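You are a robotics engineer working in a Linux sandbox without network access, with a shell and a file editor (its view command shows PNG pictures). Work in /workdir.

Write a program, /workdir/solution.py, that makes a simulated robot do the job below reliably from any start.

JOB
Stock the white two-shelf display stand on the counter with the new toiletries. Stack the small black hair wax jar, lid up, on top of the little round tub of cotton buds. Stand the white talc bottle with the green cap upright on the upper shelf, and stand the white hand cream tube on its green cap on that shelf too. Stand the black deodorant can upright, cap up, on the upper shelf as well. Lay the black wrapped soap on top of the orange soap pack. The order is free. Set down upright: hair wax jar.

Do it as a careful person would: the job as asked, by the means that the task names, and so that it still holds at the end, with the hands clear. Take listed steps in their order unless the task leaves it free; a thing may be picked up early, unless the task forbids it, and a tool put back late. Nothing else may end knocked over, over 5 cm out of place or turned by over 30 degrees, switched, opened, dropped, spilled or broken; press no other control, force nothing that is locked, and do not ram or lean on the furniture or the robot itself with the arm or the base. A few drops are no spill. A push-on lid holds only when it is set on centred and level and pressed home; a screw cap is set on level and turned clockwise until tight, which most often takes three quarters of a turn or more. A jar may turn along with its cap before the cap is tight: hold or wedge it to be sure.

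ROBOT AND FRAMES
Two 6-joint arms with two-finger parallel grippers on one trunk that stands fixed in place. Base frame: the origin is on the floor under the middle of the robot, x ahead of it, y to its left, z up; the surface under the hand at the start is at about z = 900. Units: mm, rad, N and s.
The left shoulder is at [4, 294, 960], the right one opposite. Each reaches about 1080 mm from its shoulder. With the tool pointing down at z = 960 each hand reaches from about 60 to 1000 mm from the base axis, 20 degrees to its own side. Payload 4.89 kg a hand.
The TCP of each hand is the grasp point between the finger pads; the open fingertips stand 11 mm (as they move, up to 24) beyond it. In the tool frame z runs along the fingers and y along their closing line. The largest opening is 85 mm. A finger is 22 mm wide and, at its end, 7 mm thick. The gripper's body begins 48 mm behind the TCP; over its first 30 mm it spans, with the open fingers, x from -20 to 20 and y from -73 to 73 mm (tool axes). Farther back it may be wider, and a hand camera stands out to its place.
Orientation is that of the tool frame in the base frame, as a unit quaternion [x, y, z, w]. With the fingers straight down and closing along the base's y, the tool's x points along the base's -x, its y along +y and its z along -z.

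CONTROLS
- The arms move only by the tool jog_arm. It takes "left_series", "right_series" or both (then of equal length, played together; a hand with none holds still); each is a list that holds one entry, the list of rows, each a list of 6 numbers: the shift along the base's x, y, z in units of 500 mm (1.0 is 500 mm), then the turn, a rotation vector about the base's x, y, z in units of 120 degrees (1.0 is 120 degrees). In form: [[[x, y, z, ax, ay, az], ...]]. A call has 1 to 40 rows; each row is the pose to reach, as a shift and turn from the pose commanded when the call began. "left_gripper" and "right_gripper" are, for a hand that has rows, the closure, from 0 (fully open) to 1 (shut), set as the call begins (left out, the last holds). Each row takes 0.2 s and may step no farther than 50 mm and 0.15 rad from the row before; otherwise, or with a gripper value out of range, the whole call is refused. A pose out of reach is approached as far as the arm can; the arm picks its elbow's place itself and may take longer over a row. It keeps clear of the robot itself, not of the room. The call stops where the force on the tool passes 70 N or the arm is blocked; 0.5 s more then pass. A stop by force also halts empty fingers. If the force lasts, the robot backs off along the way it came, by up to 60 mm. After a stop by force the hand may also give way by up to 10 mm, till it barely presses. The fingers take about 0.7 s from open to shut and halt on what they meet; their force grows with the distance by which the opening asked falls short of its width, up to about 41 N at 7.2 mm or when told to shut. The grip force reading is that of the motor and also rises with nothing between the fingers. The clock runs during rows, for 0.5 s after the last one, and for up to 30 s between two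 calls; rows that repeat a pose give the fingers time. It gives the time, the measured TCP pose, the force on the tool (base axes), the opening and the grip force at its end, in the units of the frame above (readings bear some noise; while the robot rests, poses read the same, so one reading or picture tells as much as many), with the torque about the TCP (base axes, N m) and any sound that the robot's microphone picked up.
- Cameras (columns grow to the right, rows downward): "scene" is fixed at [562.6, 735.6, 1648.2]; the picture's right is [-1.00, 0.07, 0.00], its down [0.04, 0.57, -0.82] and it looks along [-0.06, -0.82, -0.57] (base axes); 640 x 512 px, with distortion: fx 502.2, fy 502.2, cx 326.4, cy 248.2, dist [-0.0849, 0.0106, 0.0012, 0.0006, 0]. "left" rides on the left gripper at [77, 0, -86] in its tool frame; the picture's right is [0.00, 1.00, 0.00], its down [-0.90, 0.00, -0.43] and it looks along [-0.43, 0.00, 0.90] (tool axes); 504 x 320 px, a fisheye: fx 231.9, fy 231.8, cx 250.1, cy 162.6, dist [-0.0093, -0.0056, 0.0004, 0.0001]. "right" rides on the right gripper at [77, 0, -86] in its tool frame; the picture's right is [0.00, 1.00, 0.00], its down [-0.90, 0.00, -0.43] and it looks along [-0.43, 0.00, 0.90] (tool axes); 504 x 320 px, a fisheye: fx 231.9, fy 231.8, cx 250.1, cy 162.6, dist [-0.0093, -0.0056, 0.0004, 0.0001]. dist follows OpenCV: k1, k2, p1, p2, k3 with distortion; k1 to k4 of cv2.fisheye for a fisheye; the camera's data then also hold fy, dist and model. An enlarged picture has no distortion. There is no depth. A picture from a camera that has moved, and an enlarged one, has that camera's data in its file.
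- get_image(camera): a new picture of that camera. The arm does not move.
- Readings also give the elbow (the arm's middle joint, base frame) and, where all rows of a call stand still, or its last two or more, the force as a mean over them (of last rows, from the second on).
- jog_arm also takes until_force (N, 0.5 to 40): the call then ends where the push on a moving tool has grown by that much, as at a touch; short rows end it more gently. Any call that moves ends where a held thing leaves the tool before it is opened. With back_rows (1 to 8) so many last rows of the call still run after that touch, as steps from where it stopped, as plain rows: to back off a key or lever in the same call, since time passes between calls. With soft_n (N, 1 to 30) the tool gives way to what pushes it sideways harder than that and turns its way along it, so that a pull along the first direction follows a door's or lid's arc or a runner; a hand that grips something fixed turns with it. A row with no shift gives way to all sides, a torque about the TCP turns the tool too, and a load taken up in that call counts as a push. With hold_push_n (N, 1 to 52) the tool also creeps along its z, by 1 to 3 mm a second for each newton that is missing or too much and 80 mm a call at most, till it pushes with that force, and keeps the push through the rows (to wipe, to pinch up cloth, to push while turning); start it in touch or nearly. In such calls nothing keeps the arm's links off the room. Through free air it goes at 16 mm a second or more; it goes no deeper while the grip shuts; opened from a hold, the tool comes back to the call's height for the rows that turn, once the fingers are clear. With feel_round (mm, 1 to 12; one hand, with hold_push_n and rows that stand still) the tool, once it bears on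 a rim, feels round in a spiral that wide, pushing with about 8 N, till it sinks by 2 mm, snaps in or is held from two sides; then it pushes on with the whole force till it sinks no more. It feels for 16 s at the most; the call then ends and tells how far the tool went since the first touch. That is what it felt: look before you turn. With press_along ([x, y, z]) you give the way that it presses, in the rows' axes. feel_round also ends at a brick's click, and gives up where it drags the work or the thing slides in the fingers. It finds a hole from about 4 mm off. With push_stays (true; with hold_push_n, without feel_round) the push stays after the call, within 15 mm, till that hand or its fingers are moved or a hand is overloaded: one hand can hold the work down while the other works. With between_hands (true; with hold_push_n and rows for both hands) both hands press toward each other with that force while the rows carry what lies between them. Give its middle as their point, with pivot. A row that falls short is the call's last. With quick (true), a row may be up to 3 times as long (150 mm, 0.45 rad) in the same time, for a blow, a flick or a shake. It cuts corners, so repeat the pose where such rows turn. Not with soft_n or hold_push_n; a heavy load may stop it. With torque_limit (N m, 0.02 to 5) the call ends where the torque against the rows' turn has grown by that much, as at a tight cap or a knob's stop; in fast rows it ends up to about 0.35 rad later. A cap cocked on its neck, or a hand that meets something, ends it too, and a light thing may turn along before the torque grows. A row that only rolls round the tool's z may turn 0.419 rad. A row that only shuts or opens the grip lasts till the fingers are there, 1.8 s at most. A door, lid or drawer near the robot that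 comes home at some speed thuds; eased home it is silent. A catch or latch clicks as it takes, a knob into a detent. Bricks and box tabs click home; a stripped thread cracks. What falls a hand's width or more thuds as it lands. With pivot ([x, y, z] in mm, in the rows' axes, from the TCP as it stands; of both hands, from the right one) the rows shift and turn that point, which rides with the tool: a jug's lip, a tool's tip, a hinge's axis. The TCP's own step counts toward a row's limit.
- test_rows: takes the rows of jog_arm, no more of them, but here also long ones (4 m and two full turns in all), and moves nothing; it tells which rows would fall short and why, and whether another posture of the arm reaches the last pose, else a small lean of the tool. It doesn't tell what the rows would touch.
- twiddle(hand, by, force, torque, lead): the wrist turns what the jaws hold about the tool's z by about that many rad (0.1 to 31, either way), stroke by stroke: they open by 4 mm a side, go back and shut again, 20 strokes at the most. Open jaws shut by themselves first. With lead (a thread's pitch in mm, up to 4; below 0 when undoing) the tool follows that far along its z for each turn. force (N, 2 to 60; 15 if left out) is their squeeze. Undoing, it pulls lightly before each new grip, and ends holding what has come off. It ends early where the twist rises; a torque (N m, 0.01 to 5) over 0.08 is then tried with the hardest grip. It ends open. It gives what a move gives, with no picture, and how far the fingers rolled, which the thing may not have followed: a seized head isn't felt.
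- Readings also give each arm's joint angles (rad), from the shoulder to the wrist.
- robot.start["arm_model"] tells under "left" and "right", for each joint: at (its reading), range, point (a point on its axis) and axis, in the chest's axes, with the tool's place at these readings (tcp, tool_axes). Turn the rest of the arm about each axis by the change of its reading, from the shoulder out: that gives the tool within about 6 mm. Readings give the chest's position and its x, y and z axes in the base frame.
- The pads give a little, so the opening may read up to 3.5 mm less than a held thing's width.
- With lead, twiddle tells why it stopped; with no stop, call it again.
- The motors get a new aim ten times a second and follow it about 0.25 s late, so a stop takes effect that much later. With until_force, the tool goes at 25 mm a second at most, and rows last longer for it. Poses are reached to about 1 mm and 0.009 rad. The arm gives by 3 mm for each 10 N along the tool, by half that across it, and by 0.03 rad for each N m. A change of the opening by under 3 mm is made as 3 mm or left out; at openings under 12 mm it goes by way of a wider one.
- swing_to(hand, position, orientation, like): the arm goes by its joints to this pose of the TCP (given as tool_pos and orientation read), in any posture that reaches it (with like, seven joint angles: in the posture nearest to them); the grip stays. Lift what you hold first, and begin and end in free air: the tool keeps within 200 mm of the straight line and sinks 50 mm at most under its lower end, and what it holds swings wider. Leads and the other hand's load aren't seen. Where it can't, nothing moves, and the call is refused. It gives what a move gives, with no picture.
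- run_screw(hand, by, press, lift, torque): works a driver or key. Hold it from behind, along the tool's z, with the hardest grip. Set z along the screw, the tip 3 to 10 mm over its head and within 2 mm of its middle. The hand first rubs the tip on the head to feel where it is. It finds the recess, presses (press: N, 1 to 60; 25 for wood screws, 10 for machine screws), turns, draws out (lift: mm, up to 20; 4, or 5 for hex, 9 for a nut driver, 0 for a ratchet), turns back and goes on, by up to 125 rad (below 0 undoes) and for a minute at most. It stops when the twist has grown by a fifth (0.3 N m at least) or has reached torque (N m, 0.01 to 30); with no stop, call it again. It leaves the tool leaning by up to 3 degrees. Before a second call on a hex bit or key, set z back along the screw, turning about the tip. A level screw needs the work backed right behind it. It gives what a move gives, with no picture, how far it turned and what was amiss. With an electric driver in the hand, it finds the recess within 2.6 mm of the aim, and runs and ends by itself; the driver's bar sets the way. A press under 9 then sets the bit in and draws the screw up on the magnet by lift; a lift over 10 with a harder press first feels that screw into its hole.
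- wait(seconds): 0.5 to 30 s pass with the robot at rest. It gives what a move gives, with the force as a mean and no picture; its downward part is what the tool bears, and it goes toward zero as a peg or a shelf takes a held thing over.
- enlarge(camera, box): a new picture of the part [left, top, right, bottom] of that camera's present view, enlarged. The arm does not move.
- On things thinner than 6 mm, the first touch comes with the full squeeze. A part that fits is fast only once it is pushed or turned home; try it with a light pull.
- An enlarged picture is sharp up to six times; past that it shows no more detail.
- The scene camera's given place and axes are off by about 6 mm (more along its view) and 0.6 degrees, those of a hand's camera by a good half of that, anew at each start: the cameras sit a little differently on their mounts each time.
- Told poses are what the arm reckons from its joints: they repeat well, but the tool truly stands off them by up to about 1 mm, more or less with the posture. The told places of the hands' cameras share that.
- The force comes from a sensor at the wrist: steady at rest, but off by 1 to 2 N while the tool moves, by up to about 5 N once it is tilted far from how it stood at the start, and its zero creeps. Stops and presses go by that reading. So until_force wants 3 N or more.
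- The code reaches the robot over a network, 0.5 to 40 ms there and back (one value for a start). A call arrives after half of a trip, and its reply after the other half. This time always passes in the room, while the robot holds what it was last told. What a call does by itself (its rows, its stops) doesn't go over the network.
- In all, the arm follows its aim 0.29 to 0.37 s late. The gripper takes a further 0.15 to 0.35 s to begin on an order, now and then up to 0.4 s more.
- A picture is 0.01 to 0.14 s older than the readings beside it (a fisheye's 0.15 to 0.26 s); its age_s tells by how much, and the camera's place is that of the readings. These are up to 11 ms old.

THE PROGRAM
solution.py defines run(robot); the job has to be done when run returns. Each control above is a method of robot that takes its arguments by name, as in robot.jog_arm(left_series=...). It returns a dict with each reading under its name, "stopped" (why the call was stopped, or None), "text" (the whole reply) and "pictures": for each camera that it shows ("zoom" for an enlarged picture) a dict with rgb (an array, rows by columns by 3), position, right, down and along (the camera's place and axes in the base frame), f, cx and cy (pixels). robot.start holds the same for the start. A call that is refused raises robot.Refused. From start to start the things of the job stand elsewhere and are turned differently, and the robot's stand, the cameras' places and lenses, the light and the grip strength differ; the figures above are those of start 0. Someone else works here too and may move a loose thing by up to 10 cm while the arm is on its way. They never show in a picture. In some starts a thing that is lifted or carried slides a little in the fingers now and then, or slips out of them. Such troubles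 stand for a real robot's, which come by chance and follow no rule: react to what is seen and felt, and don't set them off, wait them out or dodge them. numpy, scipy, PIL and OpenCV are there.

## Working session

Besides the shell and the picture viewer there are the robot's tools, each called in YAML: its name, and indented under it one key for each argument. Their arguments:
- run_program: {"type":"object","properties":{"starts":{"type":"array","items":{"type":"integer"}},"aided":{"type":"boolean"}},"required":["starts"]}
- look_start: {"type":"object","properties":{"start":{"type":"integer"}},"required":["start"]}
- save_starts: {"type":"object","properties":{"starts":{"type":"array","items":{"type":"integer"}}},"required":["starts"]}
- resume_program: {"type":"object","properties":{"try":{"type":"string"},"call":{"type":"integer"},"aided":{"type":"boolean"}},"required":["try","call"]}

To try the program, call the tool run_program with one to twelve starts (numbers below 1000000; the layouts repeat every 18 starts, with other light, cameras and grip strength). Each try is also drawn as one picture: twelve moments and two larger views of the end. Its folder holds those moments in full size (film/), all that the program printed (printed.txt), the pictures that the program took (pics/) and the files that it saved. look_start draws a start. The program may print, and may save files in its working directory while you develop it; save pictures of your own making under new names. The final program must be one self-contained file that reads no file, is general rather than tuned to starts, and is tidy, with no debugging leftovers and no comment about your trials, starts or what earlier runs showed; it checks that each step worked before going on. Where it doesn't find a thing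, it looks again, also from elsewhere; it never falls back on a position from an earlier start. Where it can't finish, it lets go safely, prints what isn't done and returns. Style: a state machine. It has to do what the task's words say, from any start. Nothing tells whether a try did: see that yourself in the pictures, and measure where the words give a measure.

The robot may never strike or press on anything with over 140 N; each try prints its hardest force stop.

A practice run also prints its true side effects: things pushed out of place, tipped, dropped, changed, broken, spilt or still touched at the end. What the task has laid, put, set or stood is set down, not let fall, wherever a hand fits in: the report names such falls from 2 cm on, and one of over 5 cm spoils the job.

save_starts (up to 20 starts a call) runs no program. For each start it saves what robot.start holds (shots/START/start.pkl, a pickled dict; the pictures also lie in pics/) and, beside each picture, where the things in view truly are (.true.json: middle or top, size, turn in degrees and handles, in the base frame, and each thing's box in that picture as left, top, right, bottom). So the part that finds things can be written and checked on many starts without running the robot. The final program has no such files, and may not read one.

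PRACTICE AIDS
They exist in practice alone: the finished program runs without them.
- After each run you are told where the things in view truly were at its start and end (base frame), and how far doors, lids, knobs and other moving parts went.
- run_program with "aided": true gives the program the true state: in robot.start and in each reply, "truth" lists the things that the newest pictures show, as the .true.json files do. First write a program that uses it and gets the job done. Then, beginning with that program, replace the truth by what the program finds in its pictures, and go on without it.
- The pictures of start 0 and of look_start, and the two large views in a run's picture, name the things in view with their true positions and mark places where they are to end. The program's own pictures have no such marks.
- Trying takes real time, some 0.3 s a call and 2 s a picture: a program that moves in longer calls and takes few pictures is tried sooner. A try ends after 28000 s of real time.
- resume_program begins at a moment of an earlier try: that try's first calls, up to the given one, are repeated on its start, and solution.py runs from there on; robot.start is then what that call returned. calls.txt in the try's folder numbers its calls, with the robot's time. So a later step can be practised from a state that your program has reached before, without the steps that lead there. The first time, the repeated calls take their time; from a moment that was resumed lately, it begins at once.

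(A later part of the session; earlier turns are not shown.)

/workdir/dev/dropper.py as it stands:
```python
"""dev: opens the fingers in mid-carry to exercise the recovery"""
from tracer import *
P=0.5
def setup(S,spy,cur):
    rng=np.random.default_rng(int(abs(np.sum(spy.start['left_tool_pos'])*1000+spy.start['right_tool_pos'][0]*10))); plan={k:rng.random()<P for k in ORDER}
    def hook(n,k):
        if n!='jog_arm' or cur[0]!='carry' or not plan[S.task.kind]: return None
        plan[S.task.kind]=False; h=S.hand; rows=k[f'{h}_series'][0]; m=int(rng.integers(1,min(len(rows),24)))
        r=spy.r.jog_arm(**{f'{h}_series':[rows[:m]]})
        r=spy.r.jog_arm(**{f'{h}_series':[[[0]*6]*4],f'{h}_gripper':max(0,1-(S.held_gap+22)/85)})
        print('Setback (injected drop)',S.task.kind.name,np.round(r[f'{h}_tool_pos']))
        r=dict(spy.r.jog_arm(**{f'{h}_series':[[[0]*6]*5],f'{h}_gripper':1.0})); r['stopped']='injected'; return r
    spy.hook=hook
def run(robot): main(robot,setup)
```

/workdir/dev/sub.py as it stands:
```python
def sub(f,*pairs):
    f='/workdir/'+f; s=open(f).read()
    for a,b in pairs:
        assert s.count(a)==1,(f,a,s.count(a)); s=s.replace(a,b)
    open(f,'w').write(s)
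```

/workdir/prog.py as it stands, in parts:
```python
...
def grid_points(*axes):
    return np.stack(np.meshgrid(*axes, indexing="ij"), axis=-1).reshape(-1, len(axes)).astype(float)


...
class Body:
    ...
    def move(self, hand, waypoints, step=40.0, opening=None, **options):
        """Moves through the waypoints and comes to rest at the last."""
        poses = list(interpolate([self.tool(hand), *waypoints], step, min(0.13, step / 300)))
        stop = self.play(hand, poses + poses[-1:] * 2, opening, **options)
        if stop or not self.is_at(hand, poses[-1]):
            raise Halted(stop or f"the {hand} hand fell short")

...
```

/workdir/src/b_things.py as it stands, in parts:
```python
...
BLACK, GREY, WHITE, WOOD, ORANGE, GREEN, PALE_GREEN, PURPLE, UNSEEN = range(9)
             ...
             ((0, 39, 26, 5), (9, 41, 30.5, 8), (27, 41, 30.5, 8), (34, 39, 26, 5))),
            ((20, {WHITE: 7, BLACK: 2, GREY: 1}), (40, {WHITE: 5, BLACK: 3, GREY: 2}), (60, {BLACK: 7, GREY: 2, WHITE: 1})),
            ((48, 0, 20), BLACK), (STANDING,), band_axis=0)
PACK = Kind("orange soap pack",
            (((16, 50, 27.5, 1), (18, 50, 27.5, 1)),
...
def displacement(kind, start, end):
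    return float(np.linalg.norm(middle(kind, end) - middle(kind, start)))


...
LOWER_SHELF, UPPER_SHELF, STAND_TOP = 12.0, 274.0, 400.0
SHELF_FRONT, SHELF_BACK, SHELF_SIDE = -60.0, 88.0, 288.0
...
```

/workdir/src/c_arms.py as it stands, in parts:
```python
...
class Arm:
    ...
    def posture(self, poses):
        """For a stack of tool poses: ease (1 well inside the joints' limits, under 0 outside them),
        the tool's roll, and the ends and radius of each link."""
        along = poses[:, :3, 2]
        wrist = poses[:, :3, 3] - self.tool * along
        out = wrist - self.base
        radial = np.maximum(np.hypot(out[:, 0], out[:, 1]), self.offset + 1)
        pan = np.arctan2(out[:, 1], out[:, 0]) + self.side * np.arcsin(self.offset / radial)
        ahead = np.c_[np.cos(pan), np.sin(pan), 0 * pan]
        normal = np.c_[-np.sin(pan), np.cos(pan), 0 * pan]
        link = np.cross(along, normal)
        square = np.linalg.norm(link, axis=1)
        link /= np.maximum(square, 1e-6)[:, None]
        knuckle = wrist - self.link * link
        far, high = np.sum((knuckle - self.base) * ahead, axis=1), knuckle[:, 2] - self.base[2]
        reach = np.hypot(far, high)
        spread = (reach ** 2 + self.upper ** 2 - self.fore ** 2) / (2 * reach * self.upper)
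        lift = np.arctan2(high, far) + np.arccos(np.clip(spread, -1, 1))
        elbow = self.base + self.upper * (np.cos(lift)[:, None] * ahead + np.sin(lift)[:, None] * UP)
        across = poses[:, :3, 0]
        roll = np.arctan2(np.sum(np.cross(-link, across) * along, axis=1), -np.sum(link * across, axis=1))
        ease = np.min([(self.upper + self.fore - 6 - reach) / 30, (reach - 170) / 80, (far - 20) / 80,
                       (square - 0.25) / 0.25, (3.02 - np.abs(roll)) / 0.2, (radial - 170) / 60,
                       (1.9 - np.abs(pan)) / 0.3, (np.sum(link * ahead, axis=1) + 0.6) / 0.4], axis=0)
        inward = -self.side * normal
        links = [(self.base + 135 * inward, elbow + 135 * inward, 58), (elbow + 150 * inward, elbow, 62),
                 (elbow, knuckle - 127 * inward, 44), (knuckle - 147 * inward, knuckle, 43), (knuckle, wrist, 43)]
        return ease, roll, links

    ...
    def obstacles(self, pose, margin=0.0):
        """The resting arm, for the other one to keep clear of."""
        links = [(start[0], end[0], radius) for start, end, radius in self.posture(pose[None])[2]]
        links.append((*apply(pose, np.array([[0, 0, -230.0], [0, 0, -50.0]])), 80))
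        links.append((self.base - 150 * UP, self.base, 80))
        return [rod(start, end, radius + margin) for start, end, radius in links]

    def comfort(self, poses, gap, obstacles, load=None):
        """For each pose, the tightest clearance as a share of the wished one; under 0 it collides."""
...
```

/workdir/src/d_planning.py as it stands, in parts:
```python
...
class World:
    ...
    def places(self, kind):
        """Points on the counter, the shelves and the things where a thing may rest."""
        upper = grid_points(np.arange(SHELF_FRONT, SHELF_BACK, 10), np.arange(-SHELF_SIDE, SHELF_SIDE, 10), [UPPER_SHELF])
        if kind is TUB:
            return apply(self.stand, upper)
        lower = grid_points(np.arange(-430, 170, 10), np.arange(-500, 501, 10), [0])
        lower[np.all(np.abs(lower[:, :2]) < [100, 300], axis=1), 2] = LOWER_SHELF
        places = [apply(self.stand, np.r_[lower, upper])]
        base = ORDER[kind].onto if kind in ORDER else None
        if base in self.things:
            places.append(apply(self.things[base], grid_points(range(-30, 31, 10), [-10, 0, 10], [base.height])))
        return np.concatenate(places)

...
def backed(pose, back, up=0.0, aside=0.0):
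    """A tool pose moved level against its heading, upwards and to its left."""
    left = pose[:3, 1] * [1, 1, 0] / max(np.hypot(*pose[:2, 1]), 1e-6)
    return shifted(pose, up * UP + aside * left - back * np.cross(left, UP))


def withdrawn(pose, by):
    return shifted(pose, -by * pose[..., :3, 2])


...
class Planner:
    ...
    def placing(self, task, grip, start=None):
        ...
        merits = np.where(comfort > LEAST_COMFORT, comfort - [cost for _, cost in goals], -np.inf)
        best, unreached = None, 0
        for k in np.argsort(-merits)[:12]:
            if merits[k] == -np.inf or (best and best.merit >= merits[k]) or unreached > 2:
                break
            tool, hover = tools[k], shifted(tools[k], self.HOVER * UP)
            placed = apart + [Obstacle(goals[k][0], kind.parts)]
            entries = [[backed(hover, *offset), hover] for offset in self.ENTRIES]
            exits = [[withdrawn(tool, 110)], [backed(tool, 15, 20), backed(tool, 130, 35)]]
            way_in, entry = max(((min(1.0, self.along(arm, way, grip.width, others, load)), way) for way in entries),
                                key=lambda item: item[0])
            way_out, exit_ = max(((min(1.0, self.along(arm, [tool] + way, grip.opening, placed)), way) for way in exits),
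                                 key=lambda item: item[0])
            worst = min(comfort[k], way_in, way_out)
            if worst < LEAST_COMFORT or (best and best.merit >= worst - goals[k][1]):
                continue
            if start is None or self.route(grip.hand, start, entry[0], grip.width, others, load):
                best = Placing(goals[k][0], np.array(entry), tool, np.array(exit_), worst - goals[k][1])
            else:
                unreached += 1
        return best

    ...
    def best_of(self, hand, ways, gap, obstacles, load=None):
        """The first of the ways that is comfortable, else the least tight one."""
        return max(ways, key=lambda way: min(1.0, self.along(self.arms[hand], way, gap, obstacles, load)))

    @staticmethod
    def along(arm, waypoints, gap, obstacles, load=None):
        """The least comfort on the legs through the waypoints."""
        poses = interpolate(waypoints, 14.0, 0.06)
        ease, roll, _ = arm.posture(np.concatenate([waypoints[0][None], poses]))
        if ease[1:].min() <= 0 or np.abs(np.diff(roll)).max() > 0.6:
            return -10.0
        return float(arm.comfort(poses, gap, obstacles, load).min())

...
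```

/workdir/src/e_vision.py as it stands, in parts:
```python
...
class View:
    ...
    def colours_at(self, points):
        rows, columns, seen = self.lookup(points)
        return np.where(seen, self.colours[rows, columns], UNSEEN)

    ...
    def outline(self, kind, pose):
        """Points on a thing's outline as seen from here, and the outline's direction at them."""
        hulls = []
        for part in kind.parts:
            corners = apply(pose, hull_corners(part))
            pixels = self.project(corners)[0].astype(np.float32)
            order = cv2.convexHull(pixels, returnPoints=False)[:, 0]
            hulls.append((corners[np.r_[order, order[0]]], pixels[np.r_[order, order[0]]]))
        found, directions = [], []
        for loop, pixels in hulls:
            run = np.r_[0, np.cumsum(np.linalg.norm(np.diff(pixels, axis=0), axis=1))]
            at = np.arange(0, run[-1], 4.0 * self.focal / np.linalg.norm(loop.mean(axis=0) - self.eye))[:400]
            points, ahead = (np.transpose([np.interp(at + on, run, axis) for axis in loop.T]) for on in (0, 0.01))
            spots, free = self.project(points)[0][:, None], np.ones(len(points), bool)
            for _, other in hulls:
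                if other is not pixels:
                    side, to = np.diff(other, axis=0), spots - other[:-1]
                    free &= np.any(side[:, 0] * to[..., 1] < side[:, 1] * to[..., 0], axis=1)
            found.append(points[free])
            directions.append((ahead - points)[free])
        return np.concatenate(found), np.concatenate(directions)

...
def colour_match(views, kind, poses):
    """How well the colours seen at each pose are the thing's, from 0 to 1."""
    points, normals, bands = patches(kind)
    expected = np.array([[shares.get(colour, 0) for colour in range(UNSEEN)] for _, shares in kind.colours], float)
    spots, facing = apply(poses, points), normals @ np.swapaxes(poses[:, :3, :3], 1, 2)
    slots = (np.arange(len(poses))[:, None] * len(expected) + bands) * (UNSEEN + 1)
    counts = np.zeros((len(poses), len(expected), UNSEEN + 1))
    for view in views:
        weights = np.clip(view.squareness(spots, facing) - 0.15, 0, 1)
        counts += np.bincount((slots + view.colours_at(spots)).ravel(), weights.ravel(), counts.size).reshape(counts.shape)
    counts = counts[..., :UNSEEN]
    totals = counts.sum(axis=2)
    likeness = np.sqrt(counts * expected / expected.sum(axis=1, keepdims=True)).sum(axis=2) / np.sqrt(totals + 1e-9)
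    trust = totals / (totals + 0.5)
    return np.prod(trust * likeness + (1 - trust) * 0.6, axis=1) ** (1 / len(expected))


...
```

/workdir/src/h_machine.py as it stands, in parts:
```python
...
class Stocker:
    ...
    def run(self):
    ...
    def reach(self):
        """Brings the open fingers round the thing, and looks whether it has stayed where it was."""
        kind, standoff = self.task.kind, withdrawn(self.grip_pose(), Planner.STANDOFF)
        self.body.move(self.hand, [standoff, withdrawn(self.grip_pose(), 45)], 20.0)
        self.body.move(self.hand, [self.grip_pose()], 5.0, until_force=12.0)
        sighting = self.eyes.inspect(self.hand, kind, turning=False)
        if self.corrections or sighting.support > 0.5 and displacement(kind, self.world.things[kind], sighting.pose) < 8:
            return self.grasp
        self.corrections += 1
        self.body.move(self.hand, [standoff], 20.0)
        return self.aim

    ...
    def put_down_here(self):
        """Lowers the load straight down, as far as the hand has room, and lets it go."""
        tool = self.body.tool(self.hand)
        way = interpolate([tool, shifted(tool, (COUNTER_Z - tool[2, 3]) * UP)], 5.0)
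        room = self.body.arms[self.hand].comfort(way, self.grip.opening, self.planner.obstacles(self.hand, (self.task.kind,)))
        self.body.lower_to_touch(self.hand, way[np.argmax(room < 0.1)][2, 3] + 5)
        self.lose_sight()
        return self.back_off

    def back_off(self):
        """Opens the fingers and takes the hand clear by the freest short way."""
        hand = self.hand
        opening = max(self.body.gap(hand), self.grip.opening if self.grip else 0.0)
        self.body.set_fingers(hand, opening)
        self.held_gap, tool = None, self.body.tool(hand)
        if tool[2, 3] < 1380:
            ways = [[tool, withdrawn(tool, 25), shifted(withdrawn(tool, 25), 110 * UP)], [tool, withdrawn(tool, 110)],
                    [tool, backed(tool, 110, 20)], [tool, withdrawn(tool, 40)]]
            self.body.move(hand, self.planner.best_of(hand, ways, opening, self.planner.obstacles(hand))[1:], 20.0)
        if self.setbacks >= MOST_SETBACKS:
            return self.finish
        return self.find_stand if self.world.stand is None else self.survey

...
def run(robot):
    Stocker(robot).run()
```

```bash
cd /workdir && python3 - <<'EOF'
import sys; sys.path.insert(0,'dev')
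from sub import sub
sub('src/b_things.py',
("""            ((20, {WHITE: 7, BLACK: 2, GREY: 1}), (40, {WHITE: 5, BLACK: 3, GREY: 2}), (60, {BLACK: 7, GREY: 2, WHITE: 1})),
""","""            ((20, {WHITE: 7, BLACK: 2, GREY: 1}), (40, {WHITE: 5, BLACK: 3, GREY: 2}),
             (60, {BLACK: 7, GREY: 2, WHITE: 1})),
"""))
sub('src/c_arms.py',
("        spread = (reach ** 2","        cosine = (reach ** 2"),("np.clip(spread, -1, 1)","np.clip(cosine, -1, 1)"))
sub('src/d_planning.py',
("""        upper = grid_points(np.arange(SHELF_FRONT, SHELF_BACK, 10), np.arange(-SHELF_SIDE, SHELF_SIDE, 10), [UPPER_SHELF])
""","""        upper = grid_points(np.arange(SHELF_FRONT, SHELF_BACK, 10), np.arange(-SHELF_SIDE, SHELF_SIDE, 10),
                            [UPPER_SHELF])
"""),
("""            way_in, entry = max(((min(1.0, self.along(arm, way, grip.width, others, load)), way) for way in entries),
                                key=lambda item: item[0])
            way_out, exit_ = max(((min(1.0, self.along(arm, [tool] + way, grip.opening, placed)), way) for way in exits),
                                 key=lambda item: item[0])
""","""            way_in, entry = self.best_of(grip.hand, entries, grip.width, others, load)
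            way_out, leaving = self.best_of(grip.hand, exits, grip.opening, placed)
"""),
("exits = [[withdrawn(tool, 110)], [backed(tool, 15, 20), backed(tool, 130, 35)]]",
 "exits = [[tool, withdrawn(tool, 110)], [tool, backed(tool, 15, 20), backed(tool, 130, 35)]]"),
("np.array(exit_)","np.array(leaving[1:])"),
('''        """The first of the ways that is comfortable, else the least tight one."""
        return max(ways, key=lambda way: min(1.0, self.along(self.arms[hand], way, gap, obstacles, load)))
''','''        """The first of the ways that is comfortable, else the least tight one, as (comfort, way)."""
        rated = [(min(1.0, self.along(self.arms[hand], way, gap, obstacles, load)), way) for way in ways]
        return max(rated, key=lambda item: item[0])
'''))
sub('src/e_vision.py',
("""        counts += np.bincount((slots + view.colours_at(spots)).ravel(), weights.ravel(), counts.size).reshape(counts.shape)
""","""        tally = np.bincount((slots + view.colours_at(spots)).ravel(), weights.ravel(), counts.size)
        counts += tally.reshape(counts.shape)
"""),
("""            run = np.r_[0, np.cumsum(np.linalg.norm(np.diff(pixels, axis=0), axis=1))]
            at = np.arange(0, run[-1], 4.0""","""            arc = np.r_[0, np.cumsum(np.linalg.norm(np.diff(pixels, axis=0), axis=1))]
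            at = np.arange(0, arc[-1], 4.0"""),
("np.interp(at + on, run, axis)","np.interp(at + on, arc, axis)"))
sub('src/h_machine.py',
("""        if self.corrections or sighting.support > 0.5 and displacement(kind, self.world.things[kind], sighting.pose) < 8:
""","""        stayed = sighting.support > 0.5 and displacement(kind, self.world.things[kind], sighting.pose) < 8
        if stayed or self.corrections:
"""),
("""        room = self.body.arms[self.hand].comfort(way, self.grip.opening, self.planner.obstacles(self.hand, (self.task.kind,)))
""","""        others = self.planner.obstacles(self.hand, (self.task.kind,))
        room = self.body.arms[self.hand].comfort(way, self.grip.opening, others)
"""),
("""            self.body.move(hand, self.planner.best_of(hand, ways, opening, self.planner.obstacles(hand))[1:], 20.0)
""","""            _, way = self.planner.best_of(hand, ways, opening, self.planner.obstacles(hand))
            self.body.move(hand, way[1:], 20.0)
"""))
EOF
sed -i 's/\bORDER\b/TASK_OF/g' src/*.py; grep -n "ORDER" dev/*.py | head; python3 dev/build.py; awk 'length>120{print FILENAME":"FNR": "length}' src/*.py; python3 dev/unused.py; grep -h -B3 -A12 "left the tool" runs/009_start58/log.txt | cut -c1-170 | head -60
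```

```text
dev/closetest.py:10:        if x['tag']=='check_base': k=ORDER[k].onto
dev/dropper.py:5:    rng=np.random.default_rng(int(abs(np.sum(spy.start['left_tool_pos'])*1000+spy.start['right_tool_pos'][0]*10))); plan={k:rng.random()<P for k in ORDER}
dev/edgetest.py:9:            if x['tag']=='check_base': k=ORDER[k].onto
dev/fallback_v1.py:477:ORDER = {task.kind: task for task in TASKS}
dev/fallback_v1.py:520:        base = ORDER[kind].onto if kind in ORDER else None
dev/fallback_v1.py:1248:        believed, settled = self.world.things[kind], kind in ORDER and self.world.fulfils(ORDER[kind])
     see wrapped soap c0.75 s0.55 d1.5 a0 [ 557. -263.  917.] lean0 yaw83 | true [557.0, -262.0, 917.0] t0 y-8.0
[77 t=153] grasp wrapped soap left gap 85.3 at [ 557. -260.  925.]
[79 t=157] check_base wrapped soap left gap 63.9 at [ 557. -260.  955.]
   stop: 80 stopped in row 8 (left hand): the held thing left the tool; the commanded pose is now the measured one
Setback: stopped in row 8 (left hand): the held thing left the tool; the commanded pose is now the measured one
[80 t=159] recover wrapped soap left gap 13.3 at [ 612. -213. 1010.]
[81 t=160] back_off wrapped soap left gap 0.0 at [ 612. -213. 1010.]
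[83 t=166] survey wrapped soap left gap 85.3 at [ 604. -202. 1141.]
     kept? hair wax jar c0.91 s0.90 =0.82 d2.3 [ 839.  200. 1288.] lean0 yaw15 | true [837.0, 200.0, 1287.0] t0 y105.0
     kept? orange soap pack c0.99 s0.86 =0.85 d0.9 [ 786. -152.  929.] lean0 yaw0 | true [786.0, -150.0, 929.0] t0 y90.0
     kept? hand cream tube c0.87 s0.79 =0.69 d4.7 [ 837.  -61. 1244.] lean0 yaw88 | true [834.0, -60.0, 1244.0] t0 y-91.0
     kept? talc bottle c0.91 s0.66 =0.60 d3.3 [ 835. -181. 1257.] lean0 yaw178 | true [830.0, -180.0, 1255.0] t0 y-175.0
     kept? deodorant can c0.91 s0.91 =0.83 d0.0 [ 837.   81. 1238.] lean0 yaw0 | true [835.0, 80.0, 1232.0] t0 y96.0
     kept? soda can c0.86 s0.73 =0.62 d0.0 [535. 458. 961.] lean0 yaw0
     kept? juice bottle c0.95 s0.68 =0.65 d0.9 [ 578.  362. 1018.] lean0 yaw-11
     found wrapped soap c0.90 s0.82 =0.74 [ 599. -230.  917.] lean0 yaw112 | true [597.0, -229.0, 917.0] t0 y21.0
     stand [823.8   0. ] 0.1 errors {'left': [0.5, -0.7, 3.8], 'right': [-2.0, -0.8, -3.0]} cpu 2.3
--
     see wrapped soap c0.80 s0.67 d1.7 a0 [ 512. -186.  917.] lean0 yaw112 | true [515.0, -190.0, 917.0] t0 y22.0
[123 t=233] grasp wrapped soap left gap 85.3 at [ 513. -184.  926.]
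[125 t=237] check_base wrapped soap left gap 63.9 at [ 513. -184.  956.]
   stop: 126 stopped in row 8 (left hand): the held thing left the tool; the commanded pose is now the measured one
Setback: stopped in row 8 (left hand): the held thing left the tool; the commanded pose is now the measured one
[126 t=239] recover wrapped soap left gap 22.4 at [ 624. -163. 1038.]
[127 t=240] back_off wrapped soap left gap 0.0 at [ 624. -163. 1038.]
[129 t=246] survey wrapped soap left gap 85.3 at [ 611. -158. 1169.]
     kept? hair wax jar c0.91 s0.89 =0.81 d3.1 [ 839.  201. 1288.] lean0 yaw15 | true [837.0, 200.0, 1287.0] t0 y105.0
     kept? orange soap pack c0.98 s0.85 =0.84 d0.0 [ 786. -152.  929.] lean0 yaw0 | true [786.0, -150.0, 929.0] t0 y90.0
     kept? hand cream tube c0.84 s0.79 =0.66 d4.7 [ 837.  -61. 1244.] lean0 yaw88 | true [834.0, -60.0, 1244.0] t0 y-91.0
     kept? talc bottle c0.91 s0.66 =0.60 d3.9 [ 836. -181. 1257.] lean0 yaw179 | true [830.0, -180.0, 1255.0] t0 y-175.0
     kept? deodorant can c0.93 s0.92 =0.85 d0.0 [ 837.   81. 1238.] lean0 yaw0 | true [835.0, 80.0, 1232.0] t0 y96.0
     kept? soda can c0.85 s0.74 =0.63 d0.0 [536. 458. 961.] lean0 yaw0
     kept? juice bottle c0.96 s0.68 =0.66 d0.7 [ 577.  361. 1018.] lean0 yaw-11
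     found wrapped soap c0.88 s0.78 =0.69 [ 592. -184.  917.] lean0 yaw142 | true [590.0, -183.0, 917.0] t0 y52.0
     stand [823.8   0. ] 0.1 errors {'left': [0.5, -0.7, 3.8], 'right': [-2.0, -0.8, -3.0]} cpu 2.6
```

```bash
cd /workdir && sed -i 's/\bORDER\b/TASK_OF/g' dev/closetest.py dev/dropper.py dev/edgetest.py && cp prog.py solution.py && python3 -c "import solution; print('ok')"
```

```text
ok
```

run_program:
  starts: [77,78,79,80,81,82,83,84,85,86,87,88]

```text
start 77: the program ran to its end; ended at 227 s after 117 calls; force stops 0; side effects: none; picture: runs/012_start77/film.png
truly, at the start (base frame, mm): hair wax jar middle [438.0, 130.0, 928.0], turned 90.0 degrees; cotton bud tub middle [786.0, 200.0, 1215.0], turned 90.0 degrees; talc bottle middle [471.0, -21.0, 981.0], turned 38.0 degrees; upper display shelf top [786.0, 0.0, 1174.0], turned 0.0 degrees; hand cream tube middle [538.0, 77.0, 970.0], turned 135.0 degrees; deodorant can middle [506.0, 240.0, 924.0], turned 90.0 degrees; wrapped soap middle [474.0, -208.0, 917.0], turned 177.0 degrees; laundry soap pack middle [736.0, -150.0, 929.0], turned 90.0 degrees; talc cap middle [471.0, -21.0, 1055.0], turned 38.0 degrees; lid middle [530.0, 360.0, 1129.0], turned -100.0 degrees
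truly, at the end (base frame, mm): hair wax jar middle [783.0, 201.0, 1287.0], turned 95.0 degrees; cotton bud tub middle [786.0, 200.0, 1215.0], turned 90.0 degrees; talc bottle middle [779.0, -182.0, 1255.0], turned 3.0 degrees; upper display shelf top [786.0, 0.0, 1174.0], turned 0.0 degrees; hand cream tube middle [782.0, -61.0, 1244.0], turned 89.0 degrees; deodorant can middle [781.0, 79.0, 1232.0], turned 79.0 degrees; wrapped soap middle [735.0, -150.0, 963.0], turned -91.0 degrees; laundry soap pack middle [736.0, -150.0, 929.0], turned 90.0 degrees; lid middle [530.0, 360.0, 1129.0], turned -100.0 degrees
truly, parts that move: top drawer unit drawer slides from 0 (shut) to 475 (open) mm: 0 at the start, 0 to 0 on the way, 0 at the end; light switch rocker turns from -7 (shut) to 7 (open) degrees: 7 at the start, 7 to 7 on the way, 7 at the end; second drawer unit drawer slides from 0 (shut) to 475 (open) mm: 0 at the start, 0 to 0 on the way, 0 at the end; right stock cupboard door turns from 0 (shut) to 108 (open) degrees: 0 at the start, 0 to 0 on the way, 0 at the end
Done: talc bottle upright on the upper shelf
Done: hand cream tube on its cap on the upper shelf
Done: deodorant can upright on the upper shelf
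Done: hair wax jar on the cotton bud tub
Done: wrapped soap on the orange soap pack

start 78: the program ran to its end; ended at 312 s after 165 calls; force stops 0; side effects: none; picture: runs/012_start78/film.png
truly, at the start (base frame, mm): hair wax jar middle [488.0, 130.0, 928.0], turned 90.0 degrees; cotton bud tub middle [836.0, 200.0, 1215.0], turned 90.0 degrees; talc bottle middle [449.0, -5.0, 981.0], turned -82.0 degrees; upper display shelf top [836.0, 0.0, 1174.0], turned 0.0 degrees; hand cream tube middle [592.0, 137.0, 970.0], turned 130.0 degrees; deodorant can middle [556.0, 240.0, 924.0], turned 90.0 degrees; wrapped soap middle [594.0, -70.0, 917.0], turned -33.0 degrees; laundry soap pack middle [786.0, -150.0, 929.0], turned 90.0 degrees; talc cap middle [449.0, -5.0, 1055.0], turned -82.0 degrees; lid middle [580.0, 360.0, 1129.0], turned -100.0 degrees
truly, at the end (base frame, mm): hair wax jar middle [835.0, 200.0, 1287.0], turned 104.0 degrees; cotton bud tub middle [834.0, 200.0, 1215.0], turned 90.0 degrees; talc bottle middle [833.0, -180.0, 1255.0], turned -177.0 degrees; upper display shelf top [836.0, 0.0, 1174.0], turned 0.0 degrees; hand cream tube middle [834.0, -60.0, 1244.0], turned 81.0 degrees; deodorant can middle [834.0, 79.0, 1232.0], turned 93.0 degrees; wrapped soap middle [788.0, -152.0, 963.0], turned -90.0 degrees; laundry soap pack middle [786.0, -150.0, 929.0], turned 90.0 degrees
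truly, parts that move: top drawer unit drawer slides from 0 (shut) to 475 (open) mm: 0 at the start, 0 to 0 on the way, 0 at the end; light switch rocker turns from -7 (shut) to 7 (open) degrees: 7 at the start, 7 to 7 on the way, 7 at the end; second drawer unit drawer slides from 0 (shut) to 475 (open) mm: 0 at the start, 0 to 0 on the way, 0 at the end; left stock cupboard door turns from 0 (shut) to 108 (open) degrees: 0 at the start, 0 to 0 on the way, 0 at the end
Setback: stopped in row 9 (right hand): the held thing left the tool; the commanded pose is now the measured one
Done: talc bottle upright on the upper shelf
Done: hand cream tube on its cap on the upper shelf
Done: deodorant can upright on the upper shelf
Done: hair wax jar on the cotton bud tub
Done: wrapped soap on the orange soap pack

start 79: the program ran to its end; ended at 240 s after 117 calls; force stops 0; side effects: none; picture: runs/012_start79/film.png
truly, at the start (base frame, mm): hair wax jar middle [438.0, 180.0, 928.0], turned 90.0 degrees; cotton bud tub middle [786.0, 250.0, 1215.0], turned 90.0 degrees; talc bottle middle [541.0, -330.0, 981.0], turned -88.0 degrees; upper display shelf top [786.0, 50.0, 1174.0], turned 0.0 degrees; hand cream tube middle [382.0, 64.0, 970.0], turned 133.0 degrees; deodorant can middle [506.0, 290.0, 924.0], turned 90.0 degrees; wrapped soap middle [426.0, -87.0, 917.0], turned -78.0 degrees; laundry soap pack middle [736.0, -100.0, 929.0], turned 90.0 degrees; lid middle [530.0, 410.0, 1129.0], turned -100.0 degrees; talc cap middle [541.0, -330.0, 1055.0], turned -88.0 degrees
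truly, at the end (base frame, mm): hair wax jar middle [783.0, 250.0, 1287.0], turned 75.0 degrees; cotton bud tub middle [786.0, 250.0, 1215.0], turned 90.0 degrees; talc bottle middle [780.0, -130.0, 1255.0], turned -4.0 degrees; upper display shelf top [786.0, 50.0, 1174.0], turned 0.0 degrees; hand cream tube middle [781.0, -11.0, 1244.0], turned 90.0 degrees; deodorant can middle [782.0, 129.0, 1232.0], turned 94.0 degrees; wrapped soap middle [737.0, -100.0, 963.0], turned -90.0 degrees; laundry soap pack middle [736.0, -100.0, 929.0], turned 90.0 degrees; lid middle [530.0, 410.0, 1129.0], turned -100.0 degrees
truly, parts that move: light switch rocker turns from -7 (shut) to 7 (open) degrees: 7 at the start, 7 to 7 on the way, 7 at the end; top drawer unit drawer slides from 0 (shut) to 475 (open) mm: 0 at the start, 0 to 0 on the way, 0 at the end; left stock cupboard door turns from 0 (shut) to 108 (open) degrees: 0 at the start, 0 to 0 on the way, 0 at the end; second drawer unit drawer slides from 0 (shut) to 475 (open) mm: 0 at the start, 0 to 0 on the way, 0 at the end
Done: talc bottle upright on the upper shelf
Done: hand cream tube on its cap on the upper shelf
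Done: deodorant can upright on the upper shelf
Done: hair wax jar on the cotton bud tub
Done: wrapped soap on the orange soap pack

start 80: the program ran to its end; ended at 276 s after 138 calls; force stops 0; side effects: none; picture: runs/012_start80/film.png
truly, at the start (base frame, mm): hair wax jar middle [488.0, 130.0, 928.0], turned 90.0 degrees; cotton bud tub middle [836.0, 200.0, 1215.0], turned 90.0 degrees; talc bottle middle [653.0, -97.0, 981.0], turned -50.0 degrees; upper display shelf top [836.0, 0.0, 1174.0], turned 0.0 degrees; hand cream tube middle [414.0, 52.0, 970.0], turned -128.0 degrees; deodorant can middle [556.0, 240.0, 924.0], turned 90.0 degrees; wrapped soap middle [433.0, -231.0, 917.0], turned 15.0 degrees; laundry soap pack middle [786.0, -150.0, 929.0], turned 90.0 degrees; lid middle [580.0, 360.0, 1129.0], turned -100.0 degrees
truly, at the end (base frame, mm): hair wax jar middle [833.0, 199.0, 1287.0], turned 104.0 degrees; cotton bud tub middle [836.0, 200.0, 1215.0], turned 90.0 degrees; talc bottle middle [835.0, -180.0, 1255.0], turned -89.0 degrees; upper display shelf top [836.0, 0.0, 1174.0], turned 0.0 degrees; hand cream tube middle [837.0, -60.0, 1244.0], turned 92.0 degrees; deodorant can middle [836.0, 80.0, 1232.0], turned 78.0 degrees; wrapped soap middle [788.0, -150.0, 963.0], turned 89.0 degrees; laundry soap pack middle [786.0, -150.0, 929.0], turned 90.0 degrees
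truly, parts that move: light switch rocker turns from -7 (shut) to 7 (open) degrees: 7 at the start, 7 to 7 on the way, 7 at the end; top drawer unit drawer slides from 0 (shut) to 475 (open) mm: 0 at the start, 0 to 0 on the way, 0 at the end; left stock cupboard door turns from 0 (shut) to 108 (open) degrees: 0 at the start, 0 to 0 on the way, 0 at the end; second drawer unit drawer slides from 0 (shut) to 475 (open) mm: 0 at the start, 0 to 0 on the way, 0 at the end; right stock cupboard door turns from 0 (shut) to 108 (open) degrees: 0 at the start, 0 to 0 on the way, 0 at the end
Setback: stopped in row 10 (left hand): the force on the tool changed by as much as was asked; the commanded pose now lies on the row's line, as far along as the tool got
Done: talc bottle upright on the upper shelf
Done: hand cream tube on its cap on the upper shelf
Done: deodorant can upright on the upper shelf
Done: hair wax jar on the cotton bud tub
Done: wrapped soap on the orange soap pack

start 81: the program ran to its end; ended at 234 s after 121 calls; force stops 0; side effects: none; picture: runs/012_start81/film.png
truly, at the start (base frame, mm): hair wax jar middle [488.0, 230.0, 928.0], turned 90.0 degrees; cotton bud tub middle [836.0, 300.0, 1215.0], turned 90.0 degrees; talc bottle middle [557.0, -329.0, 981.0], turned -2.0 degrees; upper display shelf top [836.0, 100.0, 1174.0], turned 0.0 degrees; hand cream tube middle [547.0, 216.0, 970.0], turned -94.0 degrees; deodorant can middle [556.0, 340.0, 924.0], turned 90.0 degrees; wrapped soap middle [470.0, -90.0, 917.0], turned -169.0 degrees; laundry soap pack middle [786.0, -50.0, 929.0], turned 90.0 degrees; talc cap middle [557.0, -329.0, 1055.0], turned -2.0 degrees
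truly, at the end (base frame, mm): hair wax jar middle [835.0, 300.0, 1287.0], turned 75.0 degrees; cotton bud tub middle [836.0, 300.0, 1215.0], turned 90.0 degrees; talc bottle middle [832.0, -80.0, 1255.0], turned 3.0 degrees; upper display shelf top [836.0, 100.0, 1174.0], turned 0.0 degrees; hand cream tube middle [833.0, 39.0, 1244.0], turned -90.0 degrees; deodorant can middle [838.0, 179.0, 1232.0], turned 80.0 degrees; wrapped soap middle [786.0, -51.0, 963.0], turned -90.0 degrees; laundry soap pack middle [786.0, -50.0, 929.0], turned 90.0 degrees; lid middle [580.0, 460.0, 1129.0], turned -100.0 degrees
truly, parts that move: light switch rocker turns from -7 (shut) to 7 (open) degrees: 7 at the start, 7 to 7 on the way, 7 at the end; top drawer unit drawer slides from 0 (shut) to 475 (open) mm: 0 at the start, 0 to 0 on the way, 0 at the end; second drawer unit drawer slides from 0 (shut) to 475 (open) mm: 0 at the start, 0 to 0 on the way, 0 at the end; right stock cupboard door turns from 0 (shut) to 108 (open) degrees: 0 at the start, 0 to 0 on the way, 0 at the end; left stock cupboard door turns from 0 (shut) to 108 (open) degrees: 0 at the start, 0 to 0 on the way, 0 at the end
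Done: talc bottle upright on the upper shelf
Done: hand cream tube on its cap on the upper shelf
Done: deodorant can upright on the upper shelf
Done: hair wax jar on the cotton bud tub
Done: wrapped soap on the orange soap pack

start 82: the program ran to its end; ended at 287 s after 144 calls; force stops 0; side effects: none; picture: runs/012_start82/film.png
truly, at the start (base frame, mm): hair wax jar middle [538.0, 180.0, 928.0], turned 90.0 degrees; cotton bud tub middle [886.0, 250.0, 1215.0], turned 90.0 degrees; talc bottle middle [466.0, -190.0, 981.0], turned -3.0 degrees; upper display shelf top [886.0, 50.0, 1174.0], turned 0.0 degrees; hand cream tube middle [610.0, 89.0, 970.0], turned 90.0 degrees; deodorant can middle [606.0, 290.0, 924.0], turned 90.0 degrees; wrapped soap middle [596.0, -221.0, 917.0], turned 9.0 degrees; laundry soap pack middle [836.0, -100.0, 929.0], turned 90.0 degrees; talc cap middle [466.0, -190.0, 1055.0], turned -3.0 degrees
truly, at the end (base frame, mm): hair wax jar middle [885.0, 249.0, 1287.0], turned 105.0 degrees; cotton bud tub middle [885.0, 251.0, 1215.0], turned 90.0 degrees; talc bottle middle [884.0, -129.0, 1255.0], turned -4.0 degrees; upper display shelf top [886.0, 50.0, 1174.0], turned 0.0 degrees; hand cream tube middle [882.0, -7.0, 1244.0], turned 91.0 degrees; deodorant can middle [884.0, 131.0, 1232.0], turned 78.0 degrees; wrapped soap middle [837.0, -100.0, 963.0], turned 91.0 degrees; laundry soap pack middle [836.0, -100.0, 929.0], turned 90.0 degrees
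truly, parts that move: light switch rocker turns from -7 (shut) to 7 (open) degrees: 7 at the start, 7 to 7 on the way, 7 at the end; top drawer unit drawer slides from 0 (shut) to 475 (open) mm: 0 at the start, 0 to 0 on the way, 0 at the end; second drawer unit drawer slides from 0 (shut) to 475 (open) mm: 0 at the start, 0 to 0 on the way, 0 at the end; right stock cupboard door turns from 0 (shut) to 108 (open) degrees: 0 at the start, 0 to 0 on the way, 0 at the end
Setback: stopped in row 16 (left hand): the held thing left the tool; the commanded pose is now the measured one
Done: talc bottle upright on the upper shelf
Done: hand cream tube on its cap on the upper shelf
Done: deodorant can upright on the upper shelf
Done: hair wax jar on the cotton bud tub
Done: wrapped soap on the orange soap pack

start 83: the program ran to its end; ended at 236 s after 118 calls; force stops 0; side effects: none; picture: runs/012_start83/film.png
truly, at the start (base frame, mm): hair wax jar middle [538.0, 180.0, 928.0], turned 90.0 degrees; cotton bud tub middle [886.0, 250.0, 1215.0], turned 90.0 degrees; talc bottle middle [675.0, -304.0, 981.0], turned -51.0 degrees; upper display shelf top [886.0, 50.0, 1174.0], turned 0.0 degrees; hand cream tube middle [507.0, 27.0, 970.0], turned -6.0 degrees; deodorant can middle [606.0, 290.0, 924.0], turned 90.0 degrees; wrapped soap middle [653.0, 128.0, 917.0], turned 13.0 degrees; laundry soap pack middle [836.0, -100.0, 929.0], turned 90.0 degrees
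truly, at the end (base frame, mm): hair wax jar middle [885.0, 251.0, 1287.0], turned 104.0 degrees; cotton bud tub middle [886.0, 250.0, 1215.0], turned 90.0 degrees; talc bottle middle [882.0, -130.0, 1255.0], turned -179.0 degrees; upper display shelf top [886.0, 50.0, 1174.0], turned 0.0 degrees; hand cream tube middle [886.0, -11.0, 1244.0], turned -88.0 degrees; deodorant can middle [889.0, 129.0, 1232.0], turned 97.0 degrees; wrapped soap middle [837.0, -100.0, 963.0], turned 91.0 degrees; laundry soap pack middle [836.0, -100.0, 929.0], turned 90.0 degrees
truly, parts that move: light switch rocker turns from -7 (shut) to 7 (open) degrees: 7 at the start, 7 to 7 on the way, 7 at the end; top drawer unit drawer slides from 0 (shut) to 475 (open) mm: 0 at the start, 0 to 0 on the way, 0 at the end; left stock cupboard door turns from 0 (shut) to 108 (open) degrees: 0 at the start, 0 to 0 on the way, 0 at the end; second drawer unit drawer slides from 0 (shut) to 475 (open) mm: 0 at the start, 0 to 0 on the way, 0 at the end
Done: talc bottle upright on the upper shelf
Done: hand cream tube on its cap on the upper shelf
Done: deodorant can upright on the upper shelf
Done: hair wax jar on the cotton bud tub
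Done: wrapped soap on the orange soap pack

start 84: the program ran to its end; ended at 249 s after 117 calls; force stops 0; side effects: none; picture: runs/012_start84/film.png
truly, at the start (base frame, mm): hair wax jar middle [438.0, 130.0, 928.0], turned 90.0 degrees; cotton bud tub middle [786.0, 200.0, 1215.0], turned 90.0 degrees; talc bottle middle [496.0, -299.0, 981.0], turned 57.0 degrees; upper display shelf top [786.0, 0.0, 1174.0], turned 0.0 degrees; hand cream tube middle [361.0, 184.0, 970.0], turned 0.0 degrees; deodorant can middle [506.0, 240.0, 924.0], turned 90.0 degrees; wrapped soap middle [548.0, -45.0, 917.0], turned -24.0 degrees; laundry soap pack middle [736.0, -150.0, 929.0], turned 90.0 degrees; lid middle [530.0, 360.0, 1129.0], turned -100.0 degrees; talc cap middle [496.0, -299.0, 1055.0], turned 57.0 degrees
truly, at the end (base frame, mm): hair wax jar middle [783.0, 200.0, 1287.0], turned 90.0 degrees; cotton bud tub middle [786.0, 200.0, 1215.0], turned 90.0 degrees; talc bottle middle [778.0, -140.0, 1255.0], turned 153.0 degrees; upper display shelf top [786.0, 0.0, 1174.0], turned 0.0 degrees; hand cream tube middle [781.0, -40.0, 1244.0], turned -105.0 degrees; deodorant can middle [781.0, 80.0, 1232.0], turned 96.0 degrees; wrapped soap middle [735.0, -150.0, 963.0], turned -90.0 degrees; laundry soap pack middle [736.0, -150.0, 929.0], turned 90.0 degrees; lid middle [530.0, 360.0, 1129.0], turned -100.0 degrees
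truly, parts that move: light switch rocker turns from -7 (shut) to 7 (open) degrees: 7 at the start, 7 to 7 on the way, 7 at the end; top drawer unit drawer slides from 0 (shut) to 475 (open) mm: 0 at the start, 0 to 0 on the way, 0 at the end; second drawer unit drawer slides from 0 (shut) to 475 (open) mm: 0 at the start, 0 to 0 on the way, 0 at the end; left stock cupboard door turns from 0 (shut) to 108 (open) degrees: 0 at the start, 0 to 0 on the way, 0 at the end
Done: talc bottle upright on the upper shelf
Done: hand cream tube on its cap on the upper shelf
Done: deodorant can upright on the upper shelf
Done: hair wax jar on the cotton bud tub
Done: wrapped soap on the orange soap pack

start 85: the program ran to its end; ended at 266 s after 140 calls; force stops 0; side effects: none; picture: runs/012_start85/film.png
truly, at the start (base frame, mm): hair wax jar middle [488.0, 130.0, 928.0], turned 90.0 degrees; cotton bud tub middle [836.0, 200.0, 1215.0], turned 90.0 degrees; talc bottle middle [482.0, -60.0, 981.0], turned 8.0 degrees; upper display shelf top [836.0, 0.0, 1174.0], turned 0.0 degrees; hand cream tube middle [662.0, 128.0, 970.0], turned -36.0 degrees; deodorant can middle [556.0, 240.0, 924.0], turned 90.0 degrees; wrapped soap middle [505.0, 20.0, 917.0], turned -90.0 degrees; laundry soap pack middle [786.0, -150.0, 929.0], turned 90.0 degrees; talc cap middle [482.0, -60.0, 1055.0], turned 8.0 degrees; lid middle [580.0, 360.0, 1129.0], turned -100.0 degrees
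truly, at the end (base frame, mm): hair wax jar middle [834.0, 200.0, 1287.0], turned 105.0 degrees; cotton bud tub middle [836.0, 200.0, 1215.0], turned 90.0 degrees; talc bottle middle [832.0, -181.0, 1255.0], turned 0.0 degrees; upper display shelf top [836.0, 0.0, 1174.0], turned 0.0 degrees; hand cream tube middle [832.0, -61.0, 1244.0], turned -88.0 degrees; deodorant can middle [832.0, 79.0, 1232.0], turned 94.0 degrees; wrapped soap middle [788.0, -149.0, 963.0], turned -90.0 degrees; laundry soap pack middle [786.0, -150.0, 929.0], turned 90.0 degrees
truly, parts that move: light switch rocker turns from -7 (shut) to 7 (open) degrees: 7 at the start, 7 to 7 on the way, 7 at the end; top drawer unit drawer slides from 0 (shut) to 475 (open) mm: 0 at the start, 0 to 0 on the way, 0 at the end; second drawer unit drawer slides from 0 (shut) to 475 (open) mm: 0 at the start, 0 to 0 on the way, 0 at the end; left stock cupboard door turns from 0 (shut) to 108 (open) degrees: 0 at the start, 0 to 0 on the way, 0 at the end
Done: talc bottle upright on the upper shelf
Done: hand cream tube on its cap on the upper shelf
Done: deodorant can upright on the upper shelf
Done: hair wax jar on the cotton bud tub
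Done: wrapped soap on the orange soap pack

start 86: the program ran to its end; ended at 280 s after 141 calls; force stops 0; side effects: none; picture: runs/012_start86/film.png
truly, at the start (base frame, mm): hair wax jar middle [538.0, 130.0, 928.0], turned 90.0 degrees; cotton bud tub middle [886.0, 200.0, 1215.0], turned 90.0 degrees; talc bottle middle [611.0, -297.0, 981.0], turned 130.0 degrees; upper display shelf top [886.0, 0.0, 1174.0], turned 0.0 degrees; hand cream tube middle [718.0, 49.0, 970.0], turned 90.0 degrees; deodorant can middle [606.0, 240.0, 924.0], turned 90.0 degrees; wrapped soap middle [692.0, -156.0, 917.0], turned 69.0 degrees; laundry soap pack middle [836.0, -150.0, 929.0], turned 90.0 degrees; lid middle [630.0, 360.0, 1129.0], turned -100.0 degrees
truly, at the end (base frame, mm): hair wax jar middle [884.0, 200.0, 1287.0], turned 95.0 degrees; cotton bud tub middle [886.0, 200.0, 1215.0], turned 90.0 degrees; talc bottle middle [887.0, -181.0, 1255.0], turned 0.0 degrees; upper display shelf top [886.0, 0.0, 1174.0], turned 0.0 degrees; hand cream tube middle [884.0, -60.0, 1244.0], turned 90.0 degrees; deodorant can middle [887.0, 80.0, 1232.0], turned 78.0 degrees; wrapped soap middle [837.0, -151.0, 963.0], turned 89.0 degrees; laundry soap pack middle [836.0, -150.0, 929.0], turned 90.0 degrees
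truly, parts that move: light switch rocker turns from -7 (shut) to 7 (open) degrees: 7 at the start, 7 to 7 on the way, 7 at the end; top drawer unit drawer slides from 0 (shut) to 475 (open) mm: 0 at the start, 0 to 0 on the way, 0 at the end; second drawer unit drawer slides from 0 (shut) to 475 (open) mm: 0 at the start, 0 to 0 on the way, 0 at the end
Done: talc bottle upright on the upper shelf
Done: hand cream tube on its cap on the upper shelf
Done: deodorant can upright on the upper shelf
Done: hair wax jar on the cotton bud tub
Done: wrapped soap on the orange soap pack

start 87: the program ran to its end; ended at 244 s after 117 calls; force stops 0; side effects: none; picture: runs/012_start87/film.png
truly, at the start (base frame, mm): hair wax jar middle [488.0, 180.0, 928.0], turned 90.0 degrees; cotton bud tub middle [836.0, 250.0, 1215.0], turned 90.0 degrees; talc bottle middle [536.0, -360.0, 981.0], turned 84.0 degrees; upper display shelf top [836.0, 50.0, 1174.0], turned 0.0 degrees; hand cream tube middle [492.0, 116.0, 970.0], turned 172.0 degrees; deodorant can middle [556.0, 290.0, 924.0], turned 90.0 degrees; wrapped soap middle [478.0, -37.0, 917.0], turned 86.0 degrees; laundry soap pack middle [786.0, -100.0, 929.0], turned 90.0 degrees; talc cap middle [536.0, -360.0, 1055.0], turned 84.0 degrees; lid middle [580.0, 410.0, 1129.0], turned -100.0 degrees
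truly, at the end (base frame, mm): hair wax jar middle [833.0, 248.0, 1287.0], turned 89.0 degrees; cotton bud tub middle [836.0, 250.0, 1215.0], turned 90.0 degrees; talc bottle middle [836.0, -131.0, 1255.0], turned 151.0 degrees; upper display shelf top [836.0, 50.0, 1174.0], turned 0.0 degrees; hand cream tube middle [838.0, -10.0, 1244.0], turned -102.0 degrees; deodorant can middle [836.0, 128.0, 1232.0], turned 95.0 degrees; wrapped soap middle [787.0, -102.0, 963.0], turned 90.0 degrees; laundry soap pack middle [786.0, -100.0, 929.0], turned 90.0 degrees; lid middle [580.0, 410.0, 1129.0], turned -100.0 degrees
truly, parts that move: light switch rocker turns from -7 (shut) to 7 (open) degrees: 7 at the start, 7 to 7 on the way, 7 at the end; top drawer unit drawer slides from 0 (shut) to 475 (open) mm: 0 at the start, 0 to 0 on the way, 0 at the end; second drawer unit drawer slides from 0 (shut) to 475 (open) mm: 0 at the start, 0 to 0 on the way, 0 at the end; left stock cupboard door turns from 0 (shut) to 108 (open) degrees: 0 at the start, 0 to 0 on the way, 0 at the end
Done: talc bottle upright on the upper shelf
Done: hand cream tube on its cap on the upper shelf
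Done: deodorant can upright on the upper shelf
Done: hair wax jar on the cotton bud tub
Done: wrapped soap on the orange soap pack

start 88: the program ran to its end; ended at 227 s after 118 calls; force stops 0; side effects: none; picture: runs/012_start88/film.png
truly, at the start (base frame, mm): hair wax jar middle [488.0, 130.0, 928.0], turned 90.0 degrees; cotton bud tub middle [836.0, 200.0, 1215.0], turned 90.0 degrees; talc bottle middle [561.0, -208.0, 981.0], turned -144.0 degrees; upper display shelf top [836.0, 0.0, 1174.0], turned 0.0 degrees; hand cream tube middle [440.0, -29.0, 970.0], turned 76.0 degrees; deodorant can middle [556.0, 240.0, 924.0], turned 90.0 degrees; wrapped soap middle [601.0, 3.0, 917.0], turned 134.0 degrees; laundry soap pack middle [786.0, -150.0, 929.0], turned 90.0 degrees; talc cap middle [561.0, -208.0, 1055.0], turned -144.0 degrees; lid middle [580.0, 360.0, 1129.0], turned -100.0 degrees
truly, at the end (base frame, mm): hair wax jar middle [836.0, 201.0, 1287.0], turned 105.0 degrees; cotton bud tub middle [835.0, 200.0, 1215.0], turned 90.0 degrees; talc bottle middle [830.0, -180.0, 1255.0], turned -176.0 degrees; upper display shelf top [836.0, 0.0, 1174.0], turned 0.0 degrees; hand cream tube middle [834.0, -60.0, 1244.0], turned 84.0 degrees; deodorant can middle [835.0, 80.0, 1232.0], turned 97.0 degrees; wrapped soap middle [787.0, -150.0, 963.0], turned 89.0 degrees; laundry soap pack middle [786.0, -150.0, 929.0], turned 90.0 degrees
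truly, parts that move: light switch rocker turns from -7 (shut) to 7 (open) degrees: 7 at the start, 7 to 7 on the way, 7 at the end; top drawer unit drawer slides from 0 (shut) to 475 (open) mm: 0 at the start, 0 to 0 on the way, 0 at the end; left stock cupboard door turns from 0 (shut) to 108 (open) degrees: 0 at the start, 0 to 0 on the way, 0 at the end; second drawer unit drawer slides from 0 (shut) to 475 (open) mm: 0 at the start, 0 to 0 on the way, 0 at the end
Done: talc bottle upright on the upper shelf
Done: hand cream tube on its cap on the upper shelf
Done: deodorant can upright on the upper shelf
Done: hair wax jar on the cotton bud tub
Done: wrapped soap on the orange soap pack
```

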